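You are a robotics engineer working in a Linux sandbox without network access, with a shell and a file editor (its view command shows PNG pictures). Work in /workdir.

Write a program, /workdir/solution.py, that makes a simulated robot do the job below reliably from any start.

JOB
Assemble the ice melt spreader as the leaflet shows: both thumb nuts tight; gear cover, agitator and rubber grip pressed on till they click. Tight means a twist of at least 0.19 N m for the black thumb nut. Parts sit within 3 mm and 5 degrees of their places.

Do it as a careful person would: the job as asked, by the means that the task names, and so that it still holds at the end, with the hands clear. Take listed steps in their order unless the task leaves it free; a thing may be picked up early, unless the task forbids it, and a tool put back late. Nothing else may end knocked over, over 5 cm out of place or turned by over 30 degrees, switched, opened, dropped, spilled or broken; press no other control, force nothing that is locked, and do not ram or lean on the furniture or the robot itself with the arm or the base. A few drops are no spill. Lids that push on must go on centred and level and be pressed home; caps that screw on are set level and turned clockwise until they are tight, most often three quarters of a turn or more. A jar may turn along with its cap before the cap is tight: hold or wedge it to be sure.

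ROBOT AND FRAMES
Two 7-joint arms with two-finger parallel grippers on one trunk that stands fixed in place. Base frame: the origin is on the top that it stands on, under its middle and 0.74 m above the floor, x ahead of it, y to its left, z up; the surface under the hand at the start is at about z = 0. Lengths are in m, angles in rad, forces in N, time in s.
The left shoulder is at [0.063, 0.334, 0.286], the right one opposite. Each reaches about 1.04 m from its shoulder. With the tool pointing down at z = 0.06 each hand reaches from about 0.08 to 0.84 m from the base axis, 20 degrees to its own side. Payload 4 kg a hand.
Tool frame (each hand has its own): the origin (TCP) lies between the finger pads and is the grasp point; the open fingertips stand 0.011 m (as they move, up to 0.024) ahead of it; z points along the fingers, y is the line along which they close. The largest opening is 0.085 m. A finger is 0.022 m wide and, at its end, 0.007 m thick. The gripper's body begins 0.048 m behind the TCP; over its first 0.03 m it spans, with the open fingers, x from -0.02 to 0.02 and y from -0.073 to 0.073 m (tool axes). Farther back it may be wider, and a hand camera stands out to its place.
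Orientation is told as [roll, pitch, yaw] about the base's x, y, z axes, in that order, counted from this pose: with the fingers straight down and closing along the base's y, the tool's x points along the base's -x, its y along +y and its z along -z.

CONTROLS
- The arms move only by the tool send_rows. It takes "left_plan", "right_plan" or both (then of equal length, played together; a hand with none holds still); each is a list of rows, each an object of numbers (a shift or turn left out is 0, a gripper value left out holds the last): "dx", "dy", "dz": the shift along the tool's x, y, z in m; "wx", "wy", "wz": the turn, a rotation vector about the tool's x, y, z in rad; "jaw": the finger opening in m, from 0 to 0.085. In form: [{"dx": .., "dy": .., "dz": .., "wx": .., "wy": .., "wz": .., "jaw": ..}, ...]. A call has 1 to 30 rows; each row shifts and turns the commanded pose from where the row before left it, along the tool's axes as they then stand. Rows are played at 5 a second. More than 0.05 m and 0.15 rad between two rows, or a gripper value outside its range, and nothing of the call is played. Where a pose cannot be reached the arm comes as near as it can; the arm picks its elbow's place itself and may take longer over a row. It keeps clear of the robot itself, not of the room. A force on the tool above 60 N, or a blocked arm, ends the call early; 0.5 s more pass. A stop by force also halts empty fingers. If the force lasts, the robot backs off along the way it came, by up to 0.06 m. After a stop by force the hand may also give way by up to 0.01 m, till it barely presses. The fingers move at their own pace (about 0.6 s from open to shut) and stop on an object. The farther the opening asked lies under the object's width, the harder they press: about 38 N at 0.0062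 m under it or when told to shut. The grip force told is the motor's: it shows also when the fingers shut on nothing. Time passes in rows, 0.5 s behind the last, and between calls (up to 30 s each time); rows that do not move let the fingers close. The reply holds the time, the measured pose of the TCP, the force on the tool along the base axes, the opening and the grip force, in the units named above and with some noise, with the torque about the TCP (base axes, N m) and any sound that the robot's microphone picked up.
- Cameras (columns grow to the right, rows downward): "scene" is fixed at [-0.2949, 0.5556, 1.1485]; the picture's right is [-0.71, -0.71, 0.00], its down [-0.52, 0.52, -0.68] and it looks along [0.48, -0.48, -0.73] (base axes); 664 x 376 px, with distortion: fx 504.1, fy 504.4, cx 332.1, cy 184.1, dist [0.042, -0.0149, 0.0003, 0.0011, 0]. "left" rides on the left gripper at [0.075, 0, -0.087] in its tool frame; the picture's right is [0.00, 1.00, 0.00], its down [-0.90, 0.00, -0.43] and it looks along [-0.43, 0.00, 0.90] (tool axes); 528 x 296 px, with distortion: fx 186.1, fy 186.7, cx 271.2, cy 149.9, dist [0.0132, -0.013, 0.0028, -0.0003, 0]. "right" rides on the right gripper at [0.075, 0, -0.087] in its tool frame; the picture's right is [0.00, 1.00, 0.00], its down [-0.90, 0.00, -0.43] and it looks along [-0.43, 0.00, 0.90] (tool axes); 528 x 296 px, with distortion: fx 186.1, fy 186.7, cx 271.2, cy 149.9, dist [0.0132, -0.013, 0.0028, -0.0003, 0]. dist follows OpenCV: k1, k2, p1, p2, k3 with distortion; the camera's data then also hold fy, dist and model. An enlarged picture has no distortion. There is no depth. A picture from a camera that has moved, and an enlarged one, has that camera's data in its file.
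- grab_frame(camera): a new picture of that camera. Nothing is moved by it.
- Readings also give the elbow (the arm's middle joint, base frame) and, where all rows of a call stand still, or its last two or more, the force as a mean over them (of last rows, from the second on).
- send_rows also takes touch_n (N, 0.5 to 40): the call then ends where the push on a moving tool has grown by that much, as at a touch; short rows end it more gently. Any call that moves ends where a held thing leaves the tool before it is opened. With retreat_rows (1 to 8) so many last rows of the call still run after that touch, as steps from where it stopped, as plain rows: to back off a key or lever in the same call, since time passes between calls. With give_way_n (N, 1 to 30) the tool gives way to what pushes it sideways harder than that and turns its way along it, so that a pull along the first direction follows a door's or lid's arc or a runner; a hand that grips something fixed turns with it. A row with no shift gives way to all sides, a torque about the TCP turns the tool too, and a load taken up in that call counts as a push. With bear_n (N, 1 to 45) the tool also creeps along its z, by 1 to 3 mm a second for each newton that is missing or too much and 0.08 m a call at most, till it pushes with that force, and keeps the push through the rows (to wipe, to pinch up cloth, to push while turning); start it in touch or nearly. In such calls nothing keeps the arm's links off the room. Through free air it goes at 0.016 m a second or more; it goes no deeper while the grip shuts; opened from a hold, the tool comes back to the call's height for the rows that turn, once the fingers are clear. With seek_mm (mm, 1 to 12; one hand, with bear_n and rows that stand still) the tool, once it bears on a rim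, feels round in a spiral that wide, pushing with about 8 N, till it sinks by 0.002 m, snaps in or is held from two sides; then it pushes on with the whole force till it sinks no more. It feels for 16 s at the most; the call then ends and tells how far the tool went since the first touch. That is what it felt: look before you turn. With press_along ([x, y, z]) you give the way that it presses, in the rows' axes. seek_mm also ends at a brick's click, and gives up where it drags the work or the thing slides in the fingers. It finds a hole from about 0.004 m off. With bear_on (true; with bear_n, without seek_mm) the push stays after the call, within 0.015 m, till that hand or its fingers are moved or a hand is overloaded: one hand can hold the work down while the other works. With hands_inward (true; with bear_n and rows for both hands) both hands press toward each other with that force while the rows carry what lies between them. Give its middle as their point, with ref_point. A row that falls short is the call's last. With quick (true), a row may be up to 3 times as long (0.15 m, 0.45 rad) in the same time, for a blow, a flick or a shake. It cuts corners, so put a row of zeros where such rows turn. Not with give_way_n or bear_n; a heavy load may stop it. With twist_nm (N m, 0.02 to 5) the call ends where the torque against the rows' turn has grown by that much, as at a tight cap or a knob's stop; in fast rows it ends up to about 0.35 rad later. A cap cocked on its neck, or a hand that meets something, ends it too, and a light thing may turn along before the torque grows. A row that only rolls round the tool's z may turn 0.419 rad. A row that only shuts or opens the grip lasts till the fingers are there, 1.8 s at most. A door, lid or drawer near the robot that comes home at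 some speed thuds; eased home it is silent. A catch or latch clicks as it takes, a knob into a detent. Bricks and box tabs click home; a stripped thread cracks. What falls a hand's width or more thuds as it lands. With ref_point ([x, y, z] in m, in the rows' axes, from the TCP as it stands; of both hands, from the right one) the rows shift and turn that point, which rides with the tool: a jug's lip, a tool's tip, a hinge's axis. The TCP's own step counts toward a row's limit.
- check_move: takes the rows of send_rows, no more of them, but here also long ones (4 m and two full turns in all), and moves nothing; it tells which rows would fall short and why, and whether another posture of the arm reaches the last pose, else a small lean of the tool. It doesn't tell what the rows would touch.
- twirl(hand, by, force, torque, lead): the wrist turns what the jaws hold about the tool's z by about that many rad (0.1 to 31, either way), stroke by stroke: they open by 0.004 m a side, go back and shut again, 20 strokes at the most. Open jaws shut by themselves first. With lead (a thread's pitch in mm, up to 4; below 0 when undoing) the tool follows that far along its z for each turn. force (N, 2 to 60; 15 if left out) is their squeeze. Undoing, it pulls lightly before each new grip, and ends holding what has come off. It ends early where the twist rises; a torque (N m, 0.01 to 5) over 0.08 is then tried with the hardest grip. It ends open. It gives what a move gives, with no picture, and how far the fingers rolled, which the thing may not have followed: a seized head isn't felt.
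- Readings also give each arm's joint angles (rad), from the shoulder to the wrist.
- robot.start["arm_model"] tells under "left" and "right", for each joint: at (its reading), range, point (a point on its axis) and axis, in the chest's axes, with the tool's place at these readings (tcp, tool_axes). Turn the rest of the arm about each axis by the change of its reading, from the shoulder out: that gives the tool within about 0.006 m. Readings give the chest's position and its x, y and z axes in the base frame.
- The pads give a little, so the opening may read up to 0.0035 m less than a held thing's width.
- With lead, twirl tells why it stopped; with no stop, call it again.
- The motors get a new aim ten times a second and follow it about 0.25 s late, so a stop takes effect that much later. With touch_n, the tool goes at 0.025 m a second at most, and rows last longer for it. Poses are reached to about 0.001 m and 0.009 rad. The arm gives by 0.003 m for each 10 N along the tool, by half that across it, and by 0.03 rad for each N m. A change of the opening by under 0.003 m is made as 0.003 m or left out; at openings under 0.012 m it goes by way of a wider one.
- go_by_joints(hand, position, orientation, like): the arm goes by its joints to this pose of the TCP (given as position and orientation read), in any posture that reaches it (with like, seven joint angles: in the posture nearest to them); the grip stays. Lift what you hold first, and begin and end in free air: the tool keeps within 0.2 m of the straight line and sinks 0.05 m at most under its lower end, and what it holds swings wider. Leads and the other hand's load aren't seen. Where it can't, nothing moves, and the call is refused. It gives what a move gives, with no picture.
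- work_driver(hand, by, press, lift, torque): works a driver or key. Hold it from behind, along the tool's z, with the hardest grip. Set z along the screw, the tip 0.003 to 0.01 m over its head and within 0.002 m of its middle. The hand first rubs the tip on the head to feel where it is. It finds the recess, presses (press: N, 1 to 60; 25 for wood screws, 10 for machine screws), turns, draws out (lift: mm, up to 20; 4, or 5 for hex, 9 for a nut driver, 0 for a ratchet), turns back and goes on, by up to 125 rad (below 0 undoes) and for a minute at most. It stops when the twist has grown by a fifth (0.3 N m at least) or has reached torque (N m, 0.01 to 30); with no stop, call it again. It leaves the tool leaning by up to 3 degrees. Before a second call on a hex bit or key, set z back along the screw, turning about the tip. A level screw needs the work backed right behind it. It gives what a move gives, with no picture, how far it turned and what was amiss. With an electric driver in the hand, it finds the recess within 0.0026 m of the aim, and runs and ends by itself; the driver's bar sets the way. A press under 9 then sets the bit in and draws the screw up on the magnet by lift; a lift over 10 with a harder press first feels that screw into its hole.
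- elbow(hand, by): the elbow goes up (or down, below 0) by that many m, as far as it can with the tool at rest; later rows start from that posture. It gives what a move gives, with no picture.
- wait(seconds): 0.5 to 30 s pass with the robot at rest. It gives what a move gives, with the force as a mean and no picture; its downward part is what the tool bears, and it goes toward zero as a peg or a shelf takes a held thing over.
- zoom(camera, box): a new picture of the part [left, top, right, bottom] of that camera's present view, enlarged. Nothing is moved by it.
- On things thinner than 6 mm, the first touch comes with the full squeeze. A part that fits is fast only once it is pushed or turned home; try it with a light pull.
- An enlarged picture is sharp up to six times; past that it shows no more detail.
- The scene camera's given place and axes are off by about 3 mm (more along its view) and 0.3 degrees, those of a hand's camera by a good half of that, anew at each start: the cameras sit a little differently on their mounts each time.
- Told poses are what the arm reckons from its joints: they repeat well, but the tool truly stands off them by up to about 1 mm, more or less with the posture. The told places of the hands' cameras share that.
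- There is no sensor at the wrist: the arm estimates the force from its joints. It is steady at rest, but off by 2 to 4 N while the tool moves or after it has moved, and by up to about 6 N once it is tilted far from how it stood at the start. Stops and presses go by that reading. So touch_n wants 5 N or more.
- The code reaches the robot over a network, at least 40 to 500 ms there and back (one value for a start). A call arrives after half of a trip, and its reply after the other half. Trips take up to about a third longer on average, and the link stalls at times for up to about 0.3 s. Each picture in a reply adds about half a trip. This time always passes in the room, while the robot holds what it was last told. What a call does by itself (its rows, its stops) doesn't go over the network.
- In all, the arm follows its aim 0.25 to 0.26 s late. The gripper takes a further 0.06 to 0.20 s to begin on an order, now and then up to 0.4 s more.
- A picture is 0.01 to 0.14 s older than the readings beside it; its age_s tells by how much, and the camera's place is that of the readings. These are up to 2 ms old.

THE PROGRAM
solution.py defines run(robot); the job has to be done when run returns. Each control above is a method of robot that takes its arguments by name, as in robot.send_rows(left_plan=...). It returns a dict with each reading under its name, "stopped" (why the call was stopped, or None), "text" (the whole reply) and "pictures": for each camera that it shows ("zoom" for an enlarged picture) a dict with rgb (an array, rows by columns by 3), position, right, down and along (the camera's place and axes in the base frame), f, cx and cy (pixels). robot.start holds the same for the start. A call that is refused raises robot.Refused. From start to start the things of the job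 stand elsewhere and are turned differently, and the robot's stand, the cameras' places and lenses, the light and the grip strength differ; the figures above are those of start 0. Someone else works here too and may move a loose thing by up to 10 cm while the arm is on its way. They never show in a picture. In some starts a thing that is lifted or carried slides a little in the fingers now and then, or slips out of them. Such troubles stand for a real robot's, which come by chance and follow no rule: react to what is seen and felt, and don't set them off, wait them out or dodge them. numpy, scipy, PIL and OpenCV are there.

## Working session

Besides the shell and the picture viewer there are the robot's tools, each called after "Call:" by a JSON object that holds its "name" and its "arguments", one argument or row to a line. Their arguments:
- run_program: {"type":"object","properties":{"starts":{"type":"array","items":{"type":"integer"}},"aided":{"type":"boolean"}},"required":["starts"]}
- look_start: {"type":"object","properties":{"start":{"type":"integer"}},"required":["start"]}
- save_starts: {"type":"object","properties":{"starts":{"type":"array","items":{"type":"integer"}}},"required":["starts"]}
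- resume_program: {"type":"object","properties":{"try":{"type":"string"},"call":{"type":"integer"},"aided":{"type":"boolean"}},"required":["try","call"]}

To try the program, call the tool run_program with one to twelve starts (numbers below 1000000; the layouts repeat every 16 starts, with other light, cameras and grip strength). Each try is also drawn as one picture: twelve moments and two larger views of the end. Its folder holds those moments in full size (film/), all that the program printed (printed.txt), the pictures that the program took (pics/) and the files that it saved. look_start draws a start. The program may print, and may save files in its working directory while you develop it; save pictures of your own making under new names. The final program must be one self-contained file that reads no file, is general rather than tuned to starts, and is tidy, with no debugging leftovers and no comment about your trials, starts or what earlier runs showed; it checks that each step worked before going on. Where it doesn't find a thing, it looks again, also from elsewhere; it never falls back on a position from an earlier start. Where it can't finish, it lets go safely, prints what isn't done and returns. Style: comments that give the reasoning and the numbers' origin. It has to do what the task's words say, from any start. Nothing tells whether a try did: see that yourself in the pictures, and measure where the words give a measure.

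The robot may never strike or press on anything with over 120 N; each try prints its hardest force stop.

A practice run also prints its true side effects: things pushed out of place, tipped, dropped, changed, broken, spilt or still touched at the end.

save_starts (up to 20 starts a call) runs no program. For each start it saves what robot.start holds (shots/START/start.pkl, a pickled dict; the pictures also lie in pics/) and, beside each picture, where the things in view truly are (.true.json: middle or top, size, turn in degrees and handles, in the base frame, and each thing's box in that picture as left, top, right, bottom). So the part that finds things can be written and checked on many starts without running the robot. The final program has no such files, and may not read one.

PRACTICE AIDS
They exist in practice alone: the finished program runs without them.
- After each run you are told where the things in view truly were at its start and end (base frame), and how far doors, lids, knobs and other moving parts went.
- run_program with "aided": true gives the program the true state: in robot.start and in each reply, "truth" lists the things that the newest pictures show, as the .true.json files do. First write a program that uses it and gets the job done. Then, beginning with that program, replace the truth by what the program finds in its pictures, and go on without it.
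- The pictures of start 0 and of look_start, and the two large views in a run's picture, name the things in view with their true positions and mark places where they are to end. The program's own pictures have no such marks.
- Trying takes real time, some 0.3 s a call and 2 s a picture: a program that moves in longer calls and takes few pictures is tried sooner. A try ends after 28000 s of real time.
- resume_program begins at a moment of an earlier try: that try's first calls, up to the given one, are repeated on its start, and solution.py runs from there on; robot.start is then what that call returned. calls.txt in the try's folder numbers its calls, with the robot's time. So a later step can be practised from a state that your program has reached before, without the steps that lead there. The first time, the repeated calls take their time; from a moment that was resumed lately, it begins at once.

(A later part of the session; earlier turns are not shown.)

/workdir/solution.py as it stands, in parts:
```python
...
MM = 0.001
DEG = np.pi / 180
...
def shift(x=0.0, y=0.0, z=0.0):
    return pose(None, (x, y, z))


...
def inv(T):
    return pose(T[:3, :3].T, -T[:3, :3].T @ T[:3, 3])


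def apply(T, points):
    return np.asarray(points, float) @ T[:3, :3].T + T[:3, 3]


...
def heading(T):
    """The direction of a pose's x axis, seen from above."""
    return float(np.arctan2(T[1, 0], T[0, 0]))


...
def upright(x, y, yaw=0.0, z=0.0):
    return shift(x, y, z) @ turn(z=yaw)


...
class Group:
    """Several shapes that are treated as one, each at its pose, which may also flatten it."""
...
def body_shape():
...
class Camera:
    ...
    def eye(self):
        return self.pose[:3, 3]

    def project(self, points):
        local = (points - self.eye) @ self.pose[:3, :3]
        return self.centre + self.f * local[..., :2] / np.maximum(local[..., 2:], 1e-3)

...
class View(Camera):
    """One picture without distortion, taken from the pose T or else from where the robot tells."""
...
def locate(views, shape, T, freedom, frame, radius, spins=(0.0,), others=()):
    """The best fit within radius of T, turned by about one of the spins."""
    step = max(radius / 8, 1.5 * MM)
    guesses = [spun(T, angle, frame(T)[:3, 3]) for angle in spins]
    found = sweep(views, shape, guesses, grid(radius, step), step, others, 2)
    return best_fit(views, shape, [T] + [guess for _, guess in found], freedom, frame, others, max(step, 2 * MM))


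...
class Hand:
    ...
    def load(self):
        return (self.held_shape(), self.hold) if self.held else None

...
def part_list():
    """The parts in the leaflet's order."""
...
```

View /tmp/a.png

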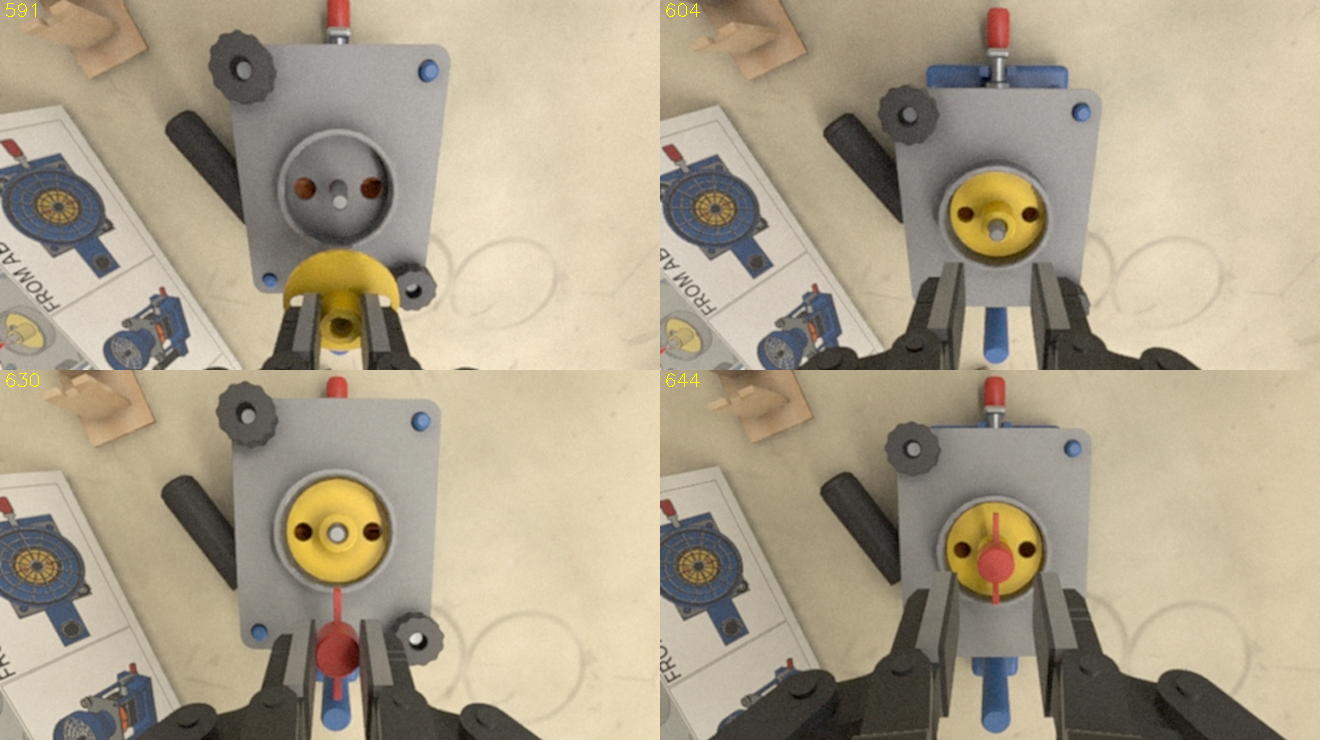

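Call:
{"name": "run_program", "arguments": {
  "starts": [419,420,421,422,423,424,425,426,427,428,429,430]
}}

```text
start 419: the program ran to its end; ended at 1603 s after 753 calls; force stops 0; side effects: none; picture: runs/103_start419/film.png
truly, at the start (base frame, m): spreader body middle [0.379, 0.228, 0.061], turned 114.0 degrees; gear spindle middle [0.451, 0.389, 0.064], turned -85.0 degrees; gear crank middle [0.385, -0.115, 0.025], turned 107.0 degrees; spinner disc middle [0.228, 0.533, 0.011], turned 73.0 degrees; hopper deck middle [0.403, 0.622, 0.009], turned 61.0 degrees; flow disc middle [0.299, 0.38, 0.01], turned -178.0 degrees; hopper middle [0.623, -0.199, 0.04], turned -109.0 degrees; lump sieve middle [0.221, -0.289, 0.012], turned -26.0 degrees; gear cover middle [0.149, 0.178, 0.018], turned 155.0 degrees; black thumb nut middle [0.152, -0.002, 0.008], turned 133.0 degrees; black thumb nut middle [0.211, 0.319, 0.008], turned 116.0 degrees; agitator middle [0.519, 0.053, 0.009], turned 11.0 degrees; rubber grip middle [0.481, -0.264, 0.015], turned -5.0 degrees; crank rest middle [0.51, -0.047, 0.027], turned -90.0 degrees; spindle holder middle [0.451, 0.389, 0.008], turned -85.0 degrees; spreader leaflet middle [0.671, 0.138, 0.133], turned -90.0 degrees
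truly, at the end (base frame, m): spreader body middle [0.375, 0.23, 0.061], turned 89.0 degrees; spinner disc middle [0.376, 0.257, 0.097], turned 4.0 degrees; hopper deck middle [0.376, 0.256, 0.118], turned -91.0 degrees; flow disc middle [0.376, 0.257, 0.123], turned 89.0 degrees; hopper middle [0.375, 0.257, 0.154], turned -64.0 degrees; lump sieve middle [0.375, 0.256, 0.184], turned -121.0 degrees; gear cover middle [0.376, 0.263, 0.068], turned 89.0 degrees; black thumb nut middle [0.415, 0.203, 0.121], turned 149.0 degrees; black thumb nut middle [0.336, 0.309, 0.121], turned 121.0 degrees; agitator middle [0.375, 0.256, 0.142], turned 89.0 degrees; rubber grip middle [0.374, 0.152, 0.073], turned -61.0 degrees; spreader leaflet middle [0.671, 0.138, 0.133], turned -90.0 degrees; crank rest middle [0.51, -0.047, 0.027], turned -90.0 degrees
Mishap: the black thumb nut is not where it was.
The spreader is assembled.

start 420: the program ran to its end; ended at 1732 s after 742 calls; force stops 0; side effects: none; picture: runs/103_start420/film.png
truly, at the start (base frame, m): spreader body middle [0.238, -0.208, 0.061], turned -72.0 degrees; gear spindle middle [0.33, -0.027, 0.064], turned -62.0 degrees; gear crank middle [0.302, -0.45, 0.025], turned -95.0 degrees; spinner disc middle [0.184, 0.219, 0.011], turned -11.0 degrees; hopper deck middle [0.561, 0.274, 0.009], turned 30.0 degrees; flow disc middle [0.428, -0.103, 0.01], turned 106.0 degrees; hopper middle [0.551, -0.564, 0.04], turned -131.0 degrees; lump sieve middle [0.073, -0.501, 0.012], turned -97.0 degrees; gear cover middle [0.16, 0.045, 0.018], turned 141.0 degrees; black thumb nut middle [0.287, 0.097, 0.008], turned 122.0 degrees; black thumb nut middle [0.196, -0.06, 0.008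], turned -76.0 degrees; rubber grip middle [0.179, -0.372, 0.015], turned -7.0 degrees; crank rest middle [0.46, -0.297, 0.027], turned -90.0 degrees; spreader leaflet middle [0.618, -0.143, 0.133], turned -86.0 degrees; spindle holder middle [0.33, -0.027, 0.008], turned -62.0 degrees
truly, at the end (base frame, m): spreader body middle [0.243, -0.207, 0.061], turned -75.0 degrees; gear spindle middle [0.249, -0.232, 0.084], turned 75.0 degrees; gear crank middle [0.265, -0.29, 0.038], turned -75.0 degrees; spinner disc middle [0.25, -0.233, 0.097], turned 15.0 degrees; hopper deck middle [0.25, -0.233, 0.118], turned 105.0 degrees; flow disc middle [0.25, -0.233, 0.123], turned 105.0 degrees; hopper middle [0.25, -0.233, 0.154], turned 97.0 degrees; lump sieve middle [0.25, -0.233, 0.184], turned 15.0 degrees; gear cover middle [0.251, -0.239, 0.068], turned -75.0 degrees; black thumb nut middle [0.198, -0.192, 0.121], turned 133.0 degrees; black thumb nut middle [0.301, -0.273, 0.121], turned -172.0 degrees; agitator middle [0.249, -0.232, 0.142], turned -76.0 degrees; rubber grip middle [0.223, -0.132, 0.073], turned 44.0 degrees; crank rest middle [0.46, -0.297, 0.027], turned -90.0 degrees; spindle holder middle [0.33, -0.027, 0.008], turned -62.0 degrees; spreader leaflet middle [0.618, -0.143, 0.133], turned -86.0 degrees
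Mishap: the agitator is not where it was.
The spreader is assembled.

start 421: the program ran to its end; ended at 1396 s after 682 calls; force stops 0; side effects: none; picture: runs/103_start421/film.png
truly, at the start (base frame, m): spreader body middle [0.435, -0.201, 0.061], turned -7.0 degrees; gear spindle middle [0.418, -0.022, 0.064], turned -97.0 degrees; gear crank middle [0.28, -0.361, 0.025], turned 149.0 degrees; spinner disc middle [0.144, 0.155, 0.011], turned 155.0 degrees; hopper deck middle [0.544, 0.219, 0.009], turned 157.0 degrees; flow disc middle [0.531, 0.076, 0.01], turned -96.0 degrees; hopper middle [0.532, -0.491, 0.04], turned -143.0 degrees; lump sieve middle [0.22, -0.561, 0.012], turned 21.0 degrees; gear cover middle [0.228, -0.222, 0.018], turned -151.0 degrees; black thumb nut middle [0.306, -0.067, 0.008], turned 127.0 degrees; black thumb nut middle [0.384, -0.354, 0.008], turned -28.0 degrees; agitator middle [0.399, -0.522, 0.009], turned -8.0 degrees; rubber grip middle [0.133, -0.103, 0.015], turned 7.0 degrees; crank rest middle [0.51, -0.347, 0.027], turned -90.0 degrees; spindle holder middle [0.418, -0.022, 0.008], turned -97.0 degrees; spreader leaflet middle [0.682, -0.164, 0.133], turned -90.0 degrees
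truly, at the end (base frame, m): spreader body middle [0.435, -0.199, 0.061], turned -37.0 degrees; gear spindle middle [0.455, -0.215, 0.084], turned 82.0 degrees; gear crank middle [0.503, -0.251, 0.038], turned -37.0 degrees; spinner disc middle [0.455, -0.216, 0.097], turned -127.0 degrees; hopper deck middle [0.455, -0.216, 0.118], turned 143.0 degrees; flow disc middle [0.455, -0.215, 0.123], turned 143.0 degrees; hopper middle [0.455, -0.216, 0.154], turned -64.0 degrees; lump sieve middle [0.456, -0.215, 0.184], turned 23.0 degrees; gear cover middle [0.461, -0.219, 0.068], turned -37.0 degrees; black thumb nut middle [0.39, -0.216, 0.121], turned 134.0 degrees; black thumb nut middle [0.521, -0.215, 0.121], turned -38.0 degrees; agitator middle [0.455, -0.215, 0.142], turned 143.0 degrees; rubber grip middle [0.372, -0.152, 0.073], turned -174.0 degrees; spreader leaflet middle [0.682, -0.164, 0.133], turned -90.0 degrees; crank rest middle [0.51, -0.347, 0.027], turned -90.0 degrees; spindle holder middle [0.418, -0.022, 0.008], turned -97.0 degrees
The spreader is assembled.

start 422: the program ran to its end; ended at 1734 s after 787 calls; force stops 0; side effects: none; picture: runs/103_start422/film.png
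truly, at the start (base frame, m): spreader body middle [0.341, 0.303, 0.061], turned -4.0 degrees; gear spindle middle [0.477, 0.43, 0.064], turned -100.0 degrees; gear crank middle [0.593, -0.037, 0.025], turned 82.0 degrees; spinner disc middle [0.301, 0.458, 0.011], turned 40.0 degrees; hopper deck middle [0.479, 0.574, 0.009], turned -114.0 degrees; flow disc middle [0.178, 0.39, 0.01], turned -130.0 degrees; hopper middle [0.559, -0.173, 0.04], turned -86.0 degrees; lump sieve middle [0.145, 0.028, 0.012], turned 26.0 degrees; gear cover middle [0.131, 0.547, 0.018], turned -100.0 degrees; black thumb nut middle [0.354, 0.102, 0.008], turned -63.0 degrees; black thumb nut middle [0.439, 0.16, 0.008], turned -57.0 degrees; agitator middle [0.283, 0.164, 0.009], turned 55.0 degrees; rubber grip middle [0.41, -0.008, 0.015], turned 111.0 degrees; spindle holder middle [0.477, 0.43, 0.008], turned -100.0 degrees; crank rest middle [0.51, 0.053, 0.027], turned -90.0 degrees; spreader leaflet middle [0.661, 0.266, 0.133], turned -88.0 degrees
truly, at the end (base frame, m): spreader body middle [0.342, 0.304, 0.061], turned -7.0 degrees; gear spindle middle [0.367, 0.301, 0.084], turned -126.0 degrees; gear crank middle [0.427, 0.295, 0.038], turned -6.0 degrees; spinner disc middle [0.368, 0.302, 0.097], turned -6.0 degrees; hopper deck middle [0.367, 0.302, 0.118], turned 173.0 degrees; flow disc middle [0.368, 0.302, 0.123], turned 174.0 degrees; hopper middle [0.368, 0.301, 0.154], turned 133.0 degrees; lump sieve middle [0.368, 0.301, 0.184], turned 113.0 degrees; gear cover middle [0.374, 0.3, 0.068], turned -7.0 degrees; black thumb nut middle [0.311, 0.267, 0.121], turned -165.0 degrees; black thumb nut middle [0.424, 0.335, 0.121], turned -24.0 degrees; agitator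 middle [0.367, 0.302, 0.142], turned -6.0 degrees; rubber grip middle [0.264, 0.313, 0.073], turned -140.0 degrees; spindle holder middle [0.477, 0.43, 0.008], turned -100.0 degrees; spreader leaflet middle [0.661, 0.266, 0.133], turned -88.0 degrees; crank rest middle [0.51, 0.053, 0.027], turned -90.0 degrees
Mishap: the right arm finds no free way.
Mishap: the flow disc is turned.
The spreader is assembled.

start 423: the program ran to its end; ended at 1775 s after 776 calls; force stops 0; side effects: none; picture: runs/103_start423/film.png
truly, at the start (base frame, m): spreader body middle [0.368, -0.236, 0.061], turned 46.0 degrees; gear spindle middle [0.31, 0.03, 0.064], turned -46.0 degrees; gear crank middle [0.481, -0.384, 0.025], turned 32.0 degrees; spinner disc middle [0.071, 0.079, 0.011], turned 46.0 degrees; hopper deck middle [0.16, 0.234, 0.009], turned 84.0 degrees; flow disc middle [0.214, 0.003, 0.01], turned -92.0 degrees; hopper middle [0.701, -0.313, 0.04], turned -144.0 degrees; lump sieve middle [0.419, -0.518, 0.012], turned -164.0 degrees; gear cover middle [0.128, -0.053, 0.018], turned 142.0 degrees; black thumb nut middle [0.428, -0.305, 0.008], turned 22.0 degrees; black thumb nut middle [0.167, -0.287, 0.008], turned -32.0 degrees; agitator middle [0.347, -0.056, 0.009], turned 58.0 degrees; rubber grip middle [0.235, -0.207, 0.015], turned 100.0 degrees; spreader leaflet middle [0.507, 0.081, 0.133], turned -50.0 degrees; crank rest middle [0.535, -0.168, 0.027], turned -45.0 degrees; spindle holder middle [0.31, 0.03, 0.008], turned -46.0 degrees
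truly, at the end (base frame, m): spreader body middle [0.367, -0.232, 0.061], turned 42.0 degrees; gear spindle middle [0.386, -0.215, 0.084], turned -78.0 degrees; gear crank middle [0.431, -0.175, 0.038], turned 43.0 degrees; spinner disc middle [0.387, -0.215, 0.097], turned 42.0 degrees; hopper deck middle [0.386, -0.215, 0.118], turned -138.0 degrees; flow disc middle [0.386, -0.215, 0.123], turned -139.0 degrees; hopper middle [0.387, -0.215, 0.154], turned 45.0 degrees; lump sieve middle [0.387, -0.215, 0.184], turned -108.0 degrees; gear cover middle [0.392, -0.21, 0.068], turned 42.0 degrees; black thumb nut middle [0.375, -0.279, 0.121], turned -163.0 degrees; black thumb nut middle [0.398, -0.15, 0.121], turned -61.0 degrees; agitator middle [0.386, -0.215, 0.142], turned 42.0 degrees; rubber grip middle [0.309, -0.285, 0.073], turned -93.0 degrees; crank rest middle [0.535, -0.168, 0.027], turned -45.0 degrees; spreader leaflet middle [0.507, 0.081, 0.133], turned -50.0 degrees; spindle holder middle [0.309, 0.03, 0.008], turned -46.0 degrees
Mishap: the gear crank has slipped out.
Mishap: the hopper deck is not where it was.
Mishap: the black thumb nut has slipped out.
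The spreader is assembled.

start 424: the program ran to its end; ended at 1469 s after 675 calls; force stops 0; side effects: none; picture: runs/103_start424/film.png
truly, at the start (base frame, m): spreader body middle [0.4, -0.126, 0.061], turned 60.0 degrees; gear spindle middle [0.259, 0.079, 0.064], turned -11.0 degrees; gear crank middle [0.652, -0.151, 0.038], turned -42.0 degrees; spinner disc middle [0.214, -0.038, 0.011], turned 120.0 degrees; hopper deck middle [0.228, 0.262, 0.009], turned -122.0 degrees; flow disc middle [0.189, -0.16, 0.01], turned -36.0 degrees; hopper middle [0.53, -0.308, 0.04], turned 169.0 degrees; lump sieve middle [0.237, -0.413, 0.012], turned 33.0 degrees; gear cover middle [0.211, -0.259, 0.018], turned -144.0 degrees; black thumb nut middle [0.169, 0.046, 0.008], turned 26.0 degrees; black thumb nut middle [0.347, 0.039, 0.008], turned -102.0 degrees; agitator middle [0.477, -0.429, 0.009], turned -39.0 degrees; rubber grip middle [0.793, -0.18, 0.015], turned -105.0 degrees; spreader leaflet middle [0.53, 0.138, 0.133], turned -45.0 degrees; spindle holder middle [0.259, 0.079, 0.008], turned -11.0 degrees; crank rest middle [0.642, -0.142, 0.027], turned -42.0 degrees
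truly, at the end (base frame, m): spreader body middle [0.397, -0.124, 0.061], turned 58.0 degrees; gear spindle middle [0.411, -0.102, 0.084], turned -33.0 degrees; gear crank middle [0.443, -0.051, 0.038], turned 58.0 degrees; spinner disc middle [0.411, -0.102, 0.097], turned 58.0 degrees; hopper deck middle [0.411, -0.102, 0.118], turned 58.0 degrees; flow disc middle [0.411, -0.102, 0.123], turned 58.0 degrees; hopper middle [0.412, -0.102, 0.154], turned -148.0 degrees; lump sieve middle [0.411, -0.103, 0.184], turned 58.0 degrees; gear cover middle [0.415, -0.096, 0.068], turned 58.0 degrees; black thumb nut middle [0.404, -0.037, 0.121], turned -12.0 degrees; black thumb nut middle [0.417, -0.168, 0.121], turned -138.0 degrees; agitator middle [0.411, -0.102, 0.142], turned 58.0 degrees; rubber grip middle [0.356, -0.191, 0.073], turned -63.0 degrees; spreader leaflet middle [0.53, 0.138, 0.133], turned -45.0 degrees; crank rest middle [0.642, -0.143, 0.027], turned -42.0 degrees; spindle holder middle [0.259, 0.079, 0.008], turned -11.0 degrees
Mishap: the spinner disc is turned.
The spreader is assembled.

start 425: the program ran to its end; ended at 1661 s after 839 calls; force stops 0; side effects: none; picture: runs/103_start425/film.png
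truly, at the start (base frame, m): spreader body middle [0.353, -0.068, 0.061], turned 4.0 degrees; gear spindle middle [0.465, 0.05, 0.064], turned -124.0 degrees; gear crank middle [0.324, -0.373, 0.025], turned -153.0 degrees; spinner disc middle [0.235, 0.106, 0.011], turned -106.0 degrees; hopper deck middle [0.535, 0.25, 0.009], turned -144.0 degrees; flow disc middle [0.369, 0.186, 0.01], turned 39.0 degrees; hopper middle [0.542, -0.5, 0.04], turned -125.0 degrees; lump sieve middle [0.192, -0.513, 0.012], turned -13.0 degrees; gear cover middle [0.177, -0.13, 0.018], turned 79.0 degrees; black thumb nut middle [0.527, -0.076, 0.008], turned 162.0 degrees; black thumb nut middle [0.485, -0.17, 0.008], turned 38.0 degrees; agitator middle [0.459, -0.241, 0.009], turned -176.0 degrees; rubber grip middle [0.284, -0.17, 0.015], turned 2.0 degrees; spreader leaflet middle [0.674, -0.1, 0.133], turned -90.0 degrees; spindle holder middle [0.465, 0.05, 0.008], turned -124.0 degrees; crank rest middle [0.51, -0.297, 0.027], turned -90.0 degrees
truly, at the end (base frame, m): spreader body middle [0.354, -0.068, 0.061], turned 3.0 degrees; gear crank middle [0.44, -0.064, 0.038], turned 3.0 degrees; spinner disc middle [0.38, -0.067, 0.097], turned -87.0 degrees; hopper deck middle [0.38, -0.067, 0.118], turned 3.0 degrees; flow disc middle [0.38, -0.067, 0.123], turned -179.0 degrees; hopper middle [0.38, -0.067, 0.154], turned -121.0 degrees; lump sieve middle [0.38, -0.067, 0.184], turned 3.0 degrees; gear cover middle [0.387, -0.066, 0.068], turned 3.0 degrees; black thumb nut middle [0.331, -0.109, 0.121], turned 162.0 degrees; black thumb nut middle [0.43, -0.024, 0.121], turned 103.0 degrees; agitator middle [0.38, -0.067, 0.142], turned -177.0 degrees; rubber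 grip middle [0.277, -0.072, 0.073], turned -178.0 degrees; spindle holder middle [0.465, 0.05, 0.008], turned -124.0 degrees; spreader leaflet middle [0.674, -0.1, 0.133], turned -90.0 degrees; crank rest middle [0.51, -0.297, 0.027], turned -90.0 degrees
Mishap: the spinner disc is turned.
Mishap: the black thumb nut has slipped out.
Mishap: the flow disc has slipped out.
Mishap: the agitator is not where it was.
Mishap: the rubber grip lies the other way round.
The spreader is assembled.

start 426: the program ran to its end; ended at 1695 s after 711 calls; force stops 0; side effects: none; picture: runs/103_start426/film.png
truly, at the start (base frame, m): spreader body middle [0.4, -0.168, 0.061], turned -109.0 degrees; gear spindle middle [0.503, 0.039, 0.064], turned -86.0 degrees; gear crank middle [0.199, -0.24, 0.025], turned 175.0 degrees; spinner disc middle [0.221, 0.18, 0.011], turned 71.0 degrees; hopper deck middle [0.406, 0.196, 0.009], turned 63.0 degrees; flow disc middle [0.229, -0.009, 0.01], turned 118.0 degrees; hopper middle [0.634, -0.573, 0.04], turned 59.0 degrees; lump sieve middle [0.36, -0.553, 0.012], turned 31.0 degrees; gear cover middle [0.402, 0.003, 0.018], turned 26.0 degrees; black thumb nut middle [0.374, -0.342, 0.008], turned -139.0 degrees; black thumb nut middle [0.181, -0.164, 0.008], turned 174.0 degrees; agitator middle [0.241, -0.37, 0.009], turned 122.0 degrees; rubber grip middle [0.475, -0.227, 0.015], turned 14.0 degrees; crank rest middle [0.51, -0.347, 0.027], turned -90.0 degrees; spreader leaflet middle [0.663, -0.104, 0.133], turned -90.0 degrees; spindle holder middle [0.503, 0.039, 0.008], turned -86.0 degrees
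truly, at the end (base frame, m): spreader body middle [0.398, -0.168, 0.061], turned -112.0 degrees; gear spindle middle [0.389, -0.192, 0.084], turned 98.0 degrees; gear crank middle [0.367, -0.248, 0.038], turned -112.0 degrees; spinner disc middle [0.389, -0.192, 0.097], turned -22.0 degrees; hopper deck middle [0.388, -0.192, 0.118], turned -112.0 degrees; flow disc middle [0.389, -0.192, 0.123], turned 68.0 degrees; hopper middle [0.389, -0.192, 0.154], turned -67.0 degrees; lump sieve middle [0.389, -0.192, 0.184], turned 98.0 degrees; gear cover middle [0.386, -0.199, 0.068], turned -112.0 degrees; black thumb nut middle [0.406, -0.256, 0.121], turned 140.0 degrees; agitator middle [0.388, -0.192, 0.142], turned 68.0 degrees; rubber grip middle [0.427, -0.096, 0.073], turned 112.0 degrees; crank rest middle [0.51, -0.347, 0.027], turned -90.0 degrees; spreader leaflet middle [0.663, -0.104, 0.133], turned -90.0 degrees; spindle holder middle [0.504, 0.039, 0.008], turned -86.0 degrees
The spreader is assembled.

start 427: the program ran to its end; ended at 1522 s after 695 calls; force stops 0; side effects: none; picture: runs/103_start427/film.png
truly, at the start (base frame, m): spreader body middle [0.44, 0.129, 0.061], turned 118.0 degrees; gear spindle middle [0.499, 0.389, 0.064], turned -72.0 degrees; gear crank middle [0.458, -0.052, 0.038], turned -69.0 degrees; spinner disc middle [0.206, 0.519, 0.011], turned 6.0 degrees; hopper deck middle [0.575, 0.587, 0.009], turned -111.0 degrees; flow disc middle [0.261, 0.406, 0.01], turned 63.0 degrees; hopper middle [0.461, -0.27, 0.04], turned -90.0 degrees; lump sieve middle [0.24, 0.022, 0.012], turned 89.0 degrees; gear cover middle [0.227, 0.278, 0.018], turned 73.0 degrees; black thumb nut middle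 [0.307, 0.169, 0.008], turned -27.0 degrees; black thumb nut middle [0.377, -0.017, 0.008], turned 126.0 degrees; agitator middle [0.33, -0.186, 0.009], turned -79.0 degrees; rubber grip middle [0.209, 0.161, 0.015], turned 164.0 degrees; spindle holder middle [0.499, 0.389, 0.008], turned -72.0 degrees; crank rest middle [0.453, -0.04, 0.027], turned -69.0 degrees; spreader leaflet middle [0.667, 0.135, 0.133], turned -89.0 degrees
truly, at the end (base frame, m): spreader body middle [0.439, 0.132, 0.061], turned 116.0 degrees; gear spindle middle [0.428, 0.155, 0.084], turned -124.0 degrees; gear crank middle [0.401, 0.208, 0.038], turned 118.0 degrees; spinner disc middle [0.428, 0.155, 0.097], turned -155.0 degrees; hopper deck middle [0.428, 0.155, 0.118], turned 116.0 degrees; flow disc middle [0.429, 0.155, 0.123], turned 117.0 degrees; hopper middle [0.428, 0.155, 0.154], turned 128.0 degrees; lump sieve middle [0.428, 0.155, 0.184], turned 114.0 degrees; gear cover middle [0.425, 0.161, 0.068], turned 116.0 degrees; black thumb nut middle [0.369, 0.184, 0.121], turned -45.0 degrees; black thumb nut middle [0.487, 0.126, 0.121], turned -140.0 degrees; agitator middle [0.428, 0.155, 0.142], turned 116.0 degrees; rubber grip middle [0.474, 0.062, 0.073], turned -79.0 degrees; spreader leaflet middle [0.667, 0.135, 0.133], turned -89.0 degrees; crank rest middle [0.453, -0.04, 0.027], turned -69.0 degrees; spindle holder middle [0.499, 0.389, 0.008], turned -72.0 degrees
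The spreader is assembled.

start 428: the program ran to its end; ended at 1557 s after 778 calls; force stops 0; side effects: none; picture: runs/103_start428/film.png
truly, at the start (base frame, m): spreader body middle [0.262, -0.124, 0.061], turned 66.0 degrees; gear spindle middle [0.166, 0.037, 0.064], turned -53.0 degrees; gear crank middle [0.296, -0.457, 0.025], turned -139.0 degrees; spinner disc middle [0.061, 0.172, 0.011], turned 125.0 degrees; hopper deck middle [0.237, 0.298, 0.009], turned -156.0 degrees; flow disc middle [0.407, -0.193, 0.01], turned -153.0 degrees; hopper middle [0.695, -0.384, 0.04], turned -156.0 degrees; lump sieve middle [0.525, -0.469, 0.012], turned -64.0 degrees; gear cover middle [0.098, -0.09, 0.018], turned 134.0 degrees; black thumb nut middle [0.171, -0.347, 0.008], turned -178.0 degrees; black thumb nut middle [0.404, -0.039, 0.008], turned 116.0 degrees; agitator middle [0.283, -0.282, 0.009], turned -91.0 degrees; rubber grip middle [0.461, -0.349, 0.015], turned -118.0 degrees; spreader leaflet middle [0.523, 0.06, 0.133], turned -44.0 degrees; crank rest middle [0.535, -0.168, 0.027], turned -45.0 degrees; spindle holder middle [0.166, 0.037, 0.008], turned -53.0 degrees
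truly, at the end (base frame, m): spreader body middle [0.261, -0.126, 0.061], turned 65.0 degrees; gear spindle middle [0.271, -0.102, 0.084], turned 126.0 degrees; gear crank middle [0.297, -0.048, 0.038], turned 65.0 degrees; spinner disc middle [0.272, -0.103, 0.097], turned 155.0 degrees; hopper deck middle [0.272, -0.103, 0.118], turned 65.0 degrees; flow disc middle [0.272, -0.103, 0.123], turned -113.0 degrees; hopper middle [0.272, -0.102, 0.154], turned 75.0 degrees; lump sieve middle [0.271, -0.102, 0.184], turned 5.0 degrees; gear cover middle [0.274, -0.096, 0.068], turned 65.0 degrees; black thumb nut middle [0.257, -0.038, 0.121], turned -176.0 degrees; black thumb nut middle [0.286, -0.166, 0.121], turned 21.0 degrees; agitator middle [0.271, -0.102, 0.142], turned -115.0 degrees; rubber grip middle [0.228, -0.197, 0.073], turned -57.0 degrees; spindle holder middle [0.165, 0.037, 0.008], turned -53.0 degrees; spreader leaflet middle [0.523, 0.06, 0.133], turned -44.0 degrees; crank rest middle [0.535, -0.168, 0.027], turned -45.0 degrees
Mishap: the spinner disc is turned.
Mishap: the black thumb nut is not where it was.
The spreader is assembled.

start 429: the program ran to its end; ended at 1386 s after 685 calls; force stops 0; side effects: none; picture: runs/103_start429/film.png
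truly, at the start (base frame, m): spreader body middle [0.265, -0.3, 0.061], turned 3.0 degrees; gear spindle middle [0.543, -0.023, 0.064], turned -121.0 degrees; gear crank middle [0.189, -0.394, 0.025], turned 179.0 degrees; spinner disc middle [0.254, 0.085, 0.011], turned 139.0 degrees; hopper deck middle [0.409, 0.108, 0.009], turned 175.0 degrees; flow disc middle [0.371, -0.019, 0.01], turned -125.0 degrees; hopper middle [0.576, -0.663, 0.04], turned -145.0 degrees; lump sieve middle [0.28, -0.572, 0.012], turned -119.0 degrees; gear cover middle [0.35, -0.119, 0.018], turned 40.0 degrees; black thumb nut middle [0.21, -0.035, 0.008], turned -33.0 degrees; black thumb nut middle [0.444, -0.147, 0.008], turned 119.0 degrees; agitator middle [0.492, -0.208, 0.009], turned 102.0 degrees; rubber grip middle [0.423, -0.482, 0.015], turned -84.0 degrees; spindle holder middle [0.543, -0.023, 0.008], turned -121.0 degrees; crank rest middle [0.51, -0.447, 0.027], turned -90.0 degrees; spreader leaflet middle [0.671, -0.313, 0.133], turned -86.0 degrees
truly, at the end (base frame, m): spreader body middle [0.267, -0.297, 0.061], turned 0.0 degrees; gear crank middle [0.352, -0.296, 0.038], turned 0.0 degrees; spinner disc middle [0.293, -0.297, 0.097], turned 0.0 degrees; hopper deck middle [0.293, -0.296, 0.118], turned 0.0 degrees; flow disc middle [0.293, -0.297, 0.123], turned -180.0 degrees; hopper middle [0.293, -0.296, 0.154], turned 80.0 degrees; lump sieve middle [0.294, -0.297, 0.184], turned -60.0 degrees; gear cover middle [0.3, -0.297, 0.068], turned 0.0 degrees; black thumb nut middle [0.344, -0.256, 0.121], turned -157.0 degrees; black thumb nut middle [0.241, -0.337, 0.121], turned 175.0 degrees; agitator middle [0.293, -0.296, 0.142], turned 1.0 degrees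; rubber grip middle [0.189, -0.297, 0.073], turned 111.0 degrees; crank rest middle [0.51, -0.447, 0.027], turned -90.0 degrees; spreader leaflet middle [0.671, -0.313, 0.133], turned -86.0 degrees
Mishap: the flow disc is not where it was.
The spreader is assembled.

start 430: the program ran to its end; ended at 1681 s after 790 calls; force stops 0; side effects: none; picture: runs/103_start430/film.png
truly, at the start (base frame, m): spreader body middle [0.299, -0.155, 0.061], turned -34.0 degrees; gear spindle middle [0.307, 0.055, 0.064], turned -69.0 degrees; gear crank middle [0.382, -0.559, 0.025], turned -141.0 degrees; spinner disc middle [0.166, -0.048, 0.011], turned -131.0 degrees; hopper deck middle [0.096, 0.133, 0.009], turned -179.0 degrees; flow disc middle [0.509, -0.168, 0.01], turned 179.0 degrees; hopper middle [0.726, -0.342, 0.04], turned -35.0 degrees; lump sieve middle [0.537, -0.507, 0.012], turned -112.0 degrees; gear cover middle [0.08, -0.132, 0.018], turned 59.0 degrees; black thumb nut middle [0.286, -0.338, 0.008], turned -28.0 degrees; black thumb nut middle [0.321, -0.419, 0.008], turned -126.0 degrees; agitator middle [0.443, -0.13, 0.009], turned 110.0 degrees; rubber grip middle [0.385, -0.393, 0.015], turned -53.0 degrees; spreader leaflet middle [0.555, 0.029, 0.133], turned -45.0 degrees; crank rest middle [0.606, -0.238, 0.027], turned -45.0 degrees; spindle holder middle [0.307, 0.055, 0.008], turned -69.0 degrees
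truly, at the end (base frame, m): spreader body middle [0.301, -0.153, 0.061], turned -35.0 degrees; gear spindle middle [0.322, -0.167, 0.084], turned 85.0 degrees; gear crank middle [0.371, -0.202, 0.038], turned -35.0 degrees; spinner disc middle [0.322, -0.168, 0.097], turned -35.0 degrees; hopper deck middle [0.322, -0.167, 0.118], turned -35.0 degrees; flow disc middle [0.322, -0.168, 0.123], turned 143.0 degrees; hopper middle [0.322, -0.167, 0.154], turned 175.0 degrees; lump sieve middle [0.322, -0.167, 0.184], turned 175.0 degrees; gear cover middle [0.328, -0.172, 0.068], turned -35.0 degrees; black thumb nut middle [0.388, -0.165, 0.121], turned 9.0 degrees; black thumb nut middle [0.256, -0.17, 0.121], turned -103.0 degrees; agitator middle [0.322, -0.167, 0.142], turned 144.0 degrees; rubber grip middle [0.237, -0.108, 0.073], turned 99.0 degrees; spindle holder middle [0.307, 0.055, 0.008], turned -69.0 degrees; spreader leaflet middle [0.555, 0.029, 0.133], turned -45.0 degrees; crank rest middle [0.606, -0.238, 0.027], turned -45.0 degrees
Mishap: the spinner disc is turned.
Mishap: the spreader body is not where it was.
Mishap: the black thumb nut is not where it was.
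Mishap: the hopper has slipped out.
The spreader is assembled.
```

```bash
cd /workdir && head -5 runs/103_start419/calls.txt && awk '{print $1,$2,$3,$4,$5,$6}' runs/103_start419/calls.txt | grep -n -E "twirl" | sed -n '1p;$p'; ls runs/103_start419/pics/*.png | xargs -n1 basename | sed 's/_zoom.png//' | tr '\n' ' '; cat runs/103_start419/pics/$(ls runs/103_start419/pics | grep zoom.json | head -1); grep -n "def spinner_shape" -A16 solution.py; grep -n "def spindle_shape" -A22 solution.py
```

```text
1 0.2 s grab_frame
2 0.5 s grab_frame
3 0.7 s grab_frame
4 6.6 s zoom
5 6.8 s zoom
290:290 487.5 s twirl  
540:540 1245.6 s twirl  
000_left.png 000_right.png 000_scene.png 001_left.png 002_right.png 003_scene.png 004 006 007_left.png 008 009 010 011 012 013 014 015 017 018 019 020 021 022 023 024_right.png 025 026 027 032_right.png 033 034 035 037 038 046 049 053 061 062 073 075 078 082 089 090 091 094 095 108 109 115 117 120 123 132 133 134 138 139 145 146 147 153 154 161 164 167 170 181 182 183 186 187 196 197 198 215 216 223 225 228 231 241 242 243 245 246 258 259 266 268 270 273 279 280 281 283 284 298 299 306 308 310 313 321 322 323 325 326 351 352 379 380 401 402 426 427 436 438 448_left.png 450_right.png 451 461 463 465 469 475 487 489 491 494 500 501 502 504 505 529 530 553 554 573 574 601 602 622 623 629 631 633 636 642 643 644 646 647 659 660 665 667 669 672 678 679 680 682 683 696 697 703 705 707 710 717 718 719 721 722 735 736 741 743 746 749 756 757 758 760 761 770 771 780 782 784 787 793 794 795 797 798 806 807 {"position": [0.3733, 0.3051, 0.3594], "right": [-0.0013, 1.0, -0.0002], "down": [0.9017, 0.0014, 0.4323], "along": [0.4323, 0.0004, -0.9017], "f": 859.7, "cx": 636.5, "cy": -134.1, "age_s": 0.036}345:def spinner_shape():
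346-    s = Shape(2.0).tube(44, 0, 2.5, wall=False).ring(44, 2.3)
347-    s.tube(10, 2.5, 22, hole=4.3).ring(9.9, 21.8).ring(4.3, 22)
348-    s.box(-43.5, 43.5, -1, 1, 2, 10.5).box(-1, 1, -43.5, 43.5, 2, 10.5)
349-    for a, b in itertools.product((-1, 1), (-1, 1)):
350-        s.line((12 * a, b, 10.5), (43 * a, b, 10.5)).line((b, 12 * a, 10.5), (b, 43 * a, 10.5))
351-    return s
352-
353-
354-def deck_shape():
355-    s = Shape(2.5).box(-62, 62, -50, 50, 0, 4).loop(-62, 62, -50, 50, 3.8, 8)
356-    s.tube(28.5, 4, 17, hole=26).ring(28.6, 16.8).ring(26, 16.8).ring(4.8, 4.2)
357-    for at in POSTS:
358-        s.ring(4.55, 4.2, at)
359-    return s
360-
361-
316:def spindle_shape(faces=(19,)):
317-    """The teeth are outlined on these faces of the gear; the lower one shows only while the spindle lies."""
318-    s = Shape(2.0).tube(3.95, 19, 114).tube(3.95, 0, 10).tube(10, 10, 19, wall=False).ring(3.9, 19.2)
319-    s.tube(3.95, 114, 117, top=2.8, wall=False).ring(4, 114).ring(2.8, 117)
320-    s.spacing = 0.8 * max(len(faces), 1)
321-    s.teeth(12, 9.9, 12.6, faces)
322-    return s.ring(3.9, 0).tube(11.5, 10, 19, wall=False) if len(faces) > 1 else s
323-
324-
325-def crank_shape():
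326-    """z runs along the axle from the gear's outer face, x along the arm to the knob."""
327-    s = Shape(1.5).tube(19.8, 0, 5.1, wall=False).tube(4, 5.5, 62)
328-    s.tube(6.9, 14, 19).ring(6.9, 14).ring(6.9, 19).tube(6.9, 26, 47).ring(6.7, 26).ring(6.7, 46.8)
329-    s.box(-5.5, 41, -5.4, 5.4, 62, 66).line((-5.5, -4, 63), (-5.5, 4, 63))
330-    for y, z in itertools.product((-5.3, 5.3), (62.4, 65.6)):
331-        s.line((-4, y, z), (28, y, z))
332-    return s.tube(7.6, 69, 88, (36, 0)).tube(7.6, 88, 91, (36, 0), top=5.6).ring(5.6, 91, (36, 0))
333-
334-
335-def cover_shape():
336-    """Its origin lies under the boss; the slot for the crank's axle is on +x."""
337-    s = Shape(2.0).box(-29, 43.4, -34, 34, 24, 26).loop(-29, 43.4, -34, 34, 25.8, 2).loop(-29, 43.4, -34, 34, 0, 2)
338-    s.box(-29, -27, -34, 34, 0, 26).box(41.4, 43.4, -34, 34, 0, 26)
```

```bash
cd /workdir && grep -n "^class View" -A32 solution.py; grep -n "^def refine" -A6 solution.py;  grep -n "^def support" -A14 solution.py; grep -n "^def locate" -A10 solution.py; grep -n "^def sweep" -A6 solution.py
```

```text
490:class View(Camera):
491-    """One picture without distortion, taken from the pose T or else from where the robot tells."""
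492-
493-    def __init__(self, picture, T=None, screens=()):
494-        if T is None:
495-            axes = np.array([picture['right'], picture['down'], picture['along']], float).T
496-            T = pose(Rotation.from_matrix(axes).as_matrix(), picture['position'])
497-        self.rgb = np.ascontiguousarray(picture['rgb'])
498-        # cx and cy count from a pixel's corner, OpenCV from its middle.
499-        cx, cy, f = picture['cx'] - 0.5, picture['cy'] - 0.5, picture['f']
500-        super().__init__(T, f, (cx, cy), self.rgb.shape[1::-1], screens)
501-        if 'dist' in picture:
502-            own, plain = (np.array([[f, 0, cx], [0, fy, cy], [0, 0, 1.0]]) for fy in (picture.get('fy', f), f))
503-            maps = cv2.initUndistortRectifyMap(own, np.array(picture['dist'], float), None, plain,
504-                                               self.rgb.shape[1::-1], cv2.CV_32FC1)
505-            self.rgb = cv2.remap(self.rgb, *maps, cv2.INTER_LINEAR, borderMode=cv2.BORDER_REPLICATE)
506-        # The square root gives edges on black parts a fair weight beside those on bright ones.
507-        self.tone = cv2.GaussianBlur(np.sqrt(self.rgb.astype(np.float32) / 255), (0, 0), 0.8)
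508-        self._slopes = {}
509-
510-    def bare(self):
511-        """The same picture for finding the part in the hand, which then is no screen."""
512-        view = copy.copy(self)
513-        view.screens = self.screens[:1]
514-        return view
515-
516-    def slopes(self, blur):
517-        """For eight directions, how much each pixel looks like an edge (0 to 1), spread by blur pixels."""
518-        blur = round(2 ** (round(2 * np.log2(max(blur, 0.7))) / 2), 2)
519-        if blur not in self._slopes:
520-            gx, gy = (cv2.Sobel(self.tone, -1, *order, scale=1 / 8) for order in ((1, 0), (0, 1)))
521-            maps = []
522-            for a in np.arange(8) * np.pi / 8:
575:def refine(views, shape, T, freedom, frame=None, others=(), reach=2 * MM):
576-    """The pose near T at which the shape's edges lie on those in the views.
577-
578-    freedom tells how far the thing may be off in each of the six ways of frame (by default the
579-    base axes, set at the thing); 0 locks a way."""
580-    frame = shift(*T[:3, 3]) if frame is None else frame
581-    freedom = np.array(freedom, float)
596:def support(views, shape, T, others=()):
597-    """The share of the shape's visible edge points that have an edge right on them, and their number."""
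598-    good = total = 0
599-    for view in views:
600-        _, _, offset, weight = matches(view, shape, T, 1.0 * MM, others)
601-        good += np.sum((weight > 0) & (np.abs(offset) < max(1.0, 0.5 * MM / view.pixel(T[:3, 3]))))
602-        total += len(offset)
603-    return good / max(total, 1), total
604-
605-
606-def evidence(views, shape, T, others=()):
607-    """The edge points seen, less those missed. Unlike the share, it favours the pose that explains more."""
608-    share, count = support(views, shape, T, others)
609-    return (2 * share - 1.1) * count
610-
640:def locate(views, shape, T, freedom, frame, radius, spins=(0.0,), others=()):
641-    """The best fit within radius of T, turned by about one of the spins."""
642-    step = max(radius / 8, 1.5 * MM)
643-    guesses = [spun(T, angle, frame(T)[:3, 3]) for angle in spins]
644-    found = sweep(views, shape, guesses, grid(radius, step), step, others, 2)
645-    return best_fit(views, shape, [T] + [guess for _, guess in found], freedom, frame, others, max(step, 2 * MM))
646-
647-
648-def grid(radius, step, axes=np.eye(3)[:2]):
649-    """Shifts along the axes, spaced by step, within radius."""
650-    ticks = np.arange(-int(radius / step), int(radius / step) + 1) * step
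612:def sweep(views, shape, guesses, shifts, step, others=(), keep=3):
613-    """The best few poses, with their scores, among all guesses tried with all shifts (spaced by step)."""
614-    found = []
615-    for T in guesses:
616-        score, count = np.zeros(len(shifts)), 0
617-        for view in views:
618-            points, _, normals = view.edges(shape, T, others)
```

```bash
cd /workdir && cat > /tmp/sh.py <<'E'
import cv2,numpy as np,sys
d=sys.argv[1]; cols=int(sys.argv[2]); ims=[]
for n in sys.argv[3:]:
    im=cv2.imread(f'{d}/pics/{int(n):03d}_zoom.png'); w=1320//cols; im=cv2.resize(im,(w,w*370//660),interpolation=cv2.INTER_AREA)
    im=(255*(im/255.)**0.7).astype(np.uint8); cv2.putText(im,str(n),(4,16),0,0.6,(0,0,255),1); ims.append(im)
while len(ims)%cols: ims.append(ims[0]*0)
cv2.imwrite('/tmp/a.png',np.vstack([np.hstack(ims[i:i+cols]) for i in range(0,len(ims),cols)]))
E
python3 /tmp/sh.py runs/103_start419 3 215 242 245 258 280 298 426 553 622 643 718 735
```

```text
(no output)
```

View /tmp/a.png

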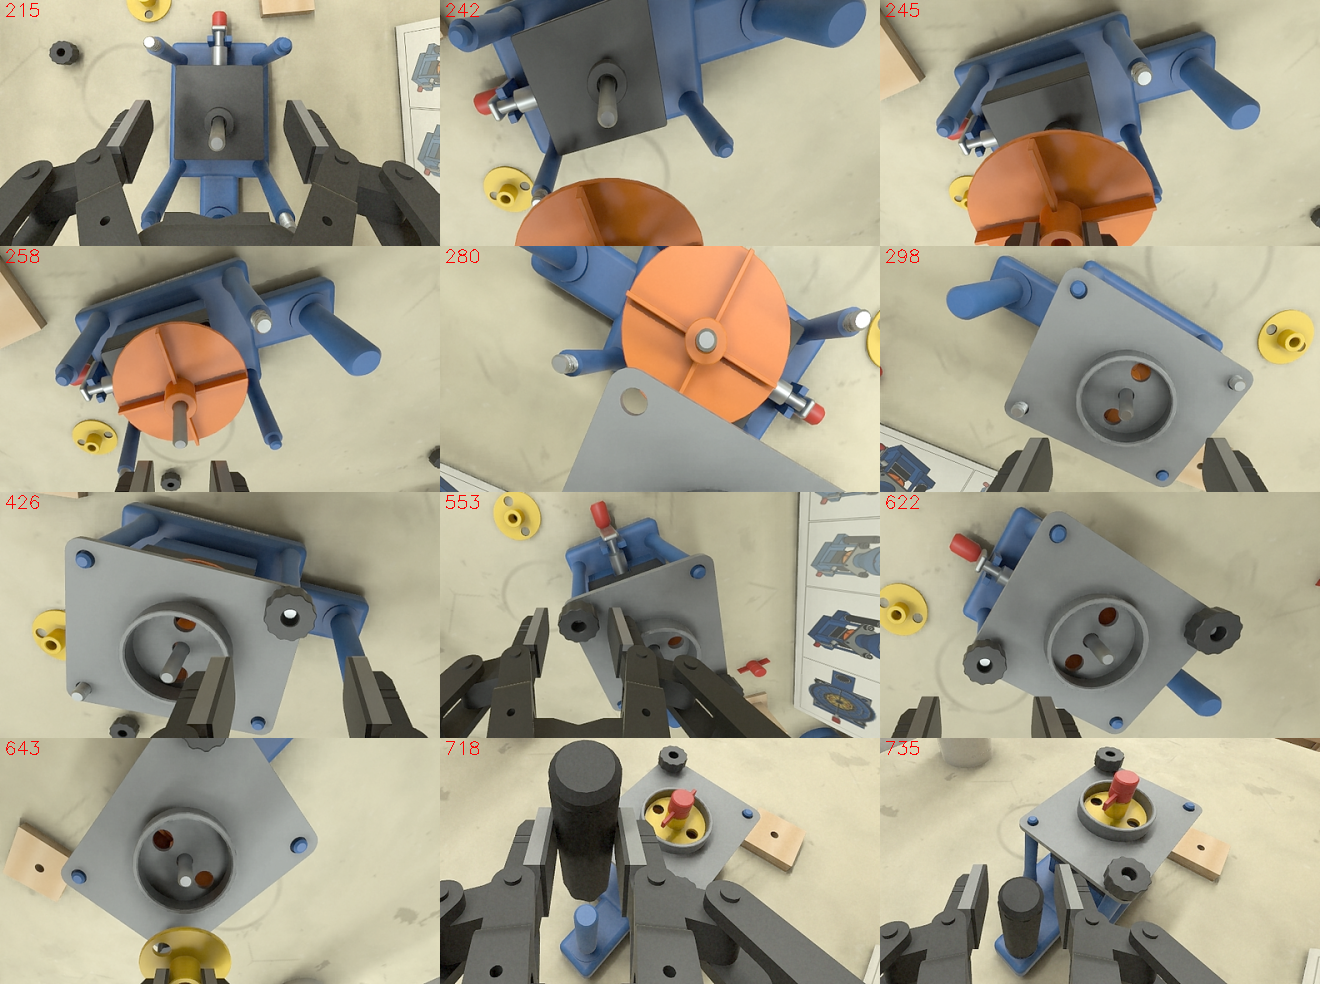

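```bash
cd /workdir && cat > /tmp/ms.py <<'E'
import json,sys
exec(open('/workdir/solution.py').read())
d='/workdir/runs/103_start419'
def V(n):
    p=json.load(open(f'{d}/pics/{n:03d}_zoom.json')); p['rgb']=cv2.imread(f'{d}/pics/{n:03d}_zoom.png')[:,:,::-1]; return View(p)
parts=part_list(); body=body_shape(); sp=parts[3]
G=Group([(body,np.eye(4))]+[(p.shape,p.seat) for p in parts[1:3]])
for ns in ((258,),(258,259),(280,),(280,281)):
    vs=[V(n) for n in ns]
    T=upright(0.3755,0.2565,89*DEG)
    oth=[(sp.shape,T@sp.seat)]
    sh,B=locate(vs,G,T,np.array([3*MM,3*MM,1*MM,0.002,0.002,0.03]),lambda T:T@shift(z=0.06),10*MM,np.arange(-3,4)*2*DEG,oth)
    sh2,S=locate(vs,sp.shape,B@sp.seat,(1*MM,1*MM,2*MM,0.03,0.03,0.1),sp.fit_frame,3*MM,np.arange(-4,5)*2*DEG)
    print(ns,'body',round(heading(B)/DEG,1),round(sh,2),'spinner rel',round(heading(inv(B)@S)/DEG,1),round(sh2,2))
E
python3 /tmp/ms.py
```

```text
(258,) body 89.3 0.85 spinner rel 0.7 0.84
(258, 259) body 89.3 0.83 spinner rel 0.6 0.91
(280,) body 89.3 0.58 spinner rel 0.7 0.79
(280, 281) body 89.2 0.63 spinner rel 0.7 0.82
```

```bash
cd /workdir && cat > /tmp/ms.py <<'E'
import json,sys
exec(open('/workdir/solution.py').read())
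d='/workdir/runs/103_start419'
def V(n):
    p=json.load(open(f'{d}/pics/{n:03d}_zoom.json')); p['rgb']=cv2.imread(f'{d}/pics/{n:03d}_zoom.png')[:,:,::-1]; return View(p)
parts=part_list(); body=body_shape(); sp=parts[3]
G=Group([(body,np.eye(4))]+[(p.shape,p.seat) for p in parts[1:5]])
ims=[]
for n in (298,299,322,351,379,401,426,501,529,573,601,622,643,644,659,660):
    v=V(n)
    T=upright(0.3755,0.2565,89*DEG)
    sh,B=locate([v],G,T,np.array([3*MM,3*MM,1*MM,0.002,0.002,0.03]),lambda T:T@shift(z=0.06),10*MM,np.arange(-3,4)*2*DEG)
    xs,ys=np.meshgrid(np.arange(-32,32,0.2),np.arange(-32,32,0.2))
    P=np.c_[xs.ravel(),ys.ravel(),np.full(xs.size,96.5)]*MM
    px=v.project(apply(B,P)).reshape(*xs.shape,2).astype(np.float32)
    im=cv2.remap(v.rgb[:,:,::-1].copy(),px[...,0],px[...,1],cv2.INTER_CUBIC)
    im=(255*(im/255.)**0.55).astype(np.uint8)
    for y in range(0,320,12):
        for x in (155,165): cv2.circle(im,(x,y),0,(0,255,0),1); cv2.circle(im,(y,x),0,(0,255,0),1)
    cv2.putText(im,f'{n} {heading(B)/DEG:.1f} {sh:.2f}',(4,16),0,0.55,(255,0,0),1); ims.append(im)
cv2.imwrite('/tmp/a.png',np.vstack([np.hstack(ims[i:i+4]) for i in range(0,16,4)]))
E
python3 /tmp/ms.py
```

```text
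(no output)
```

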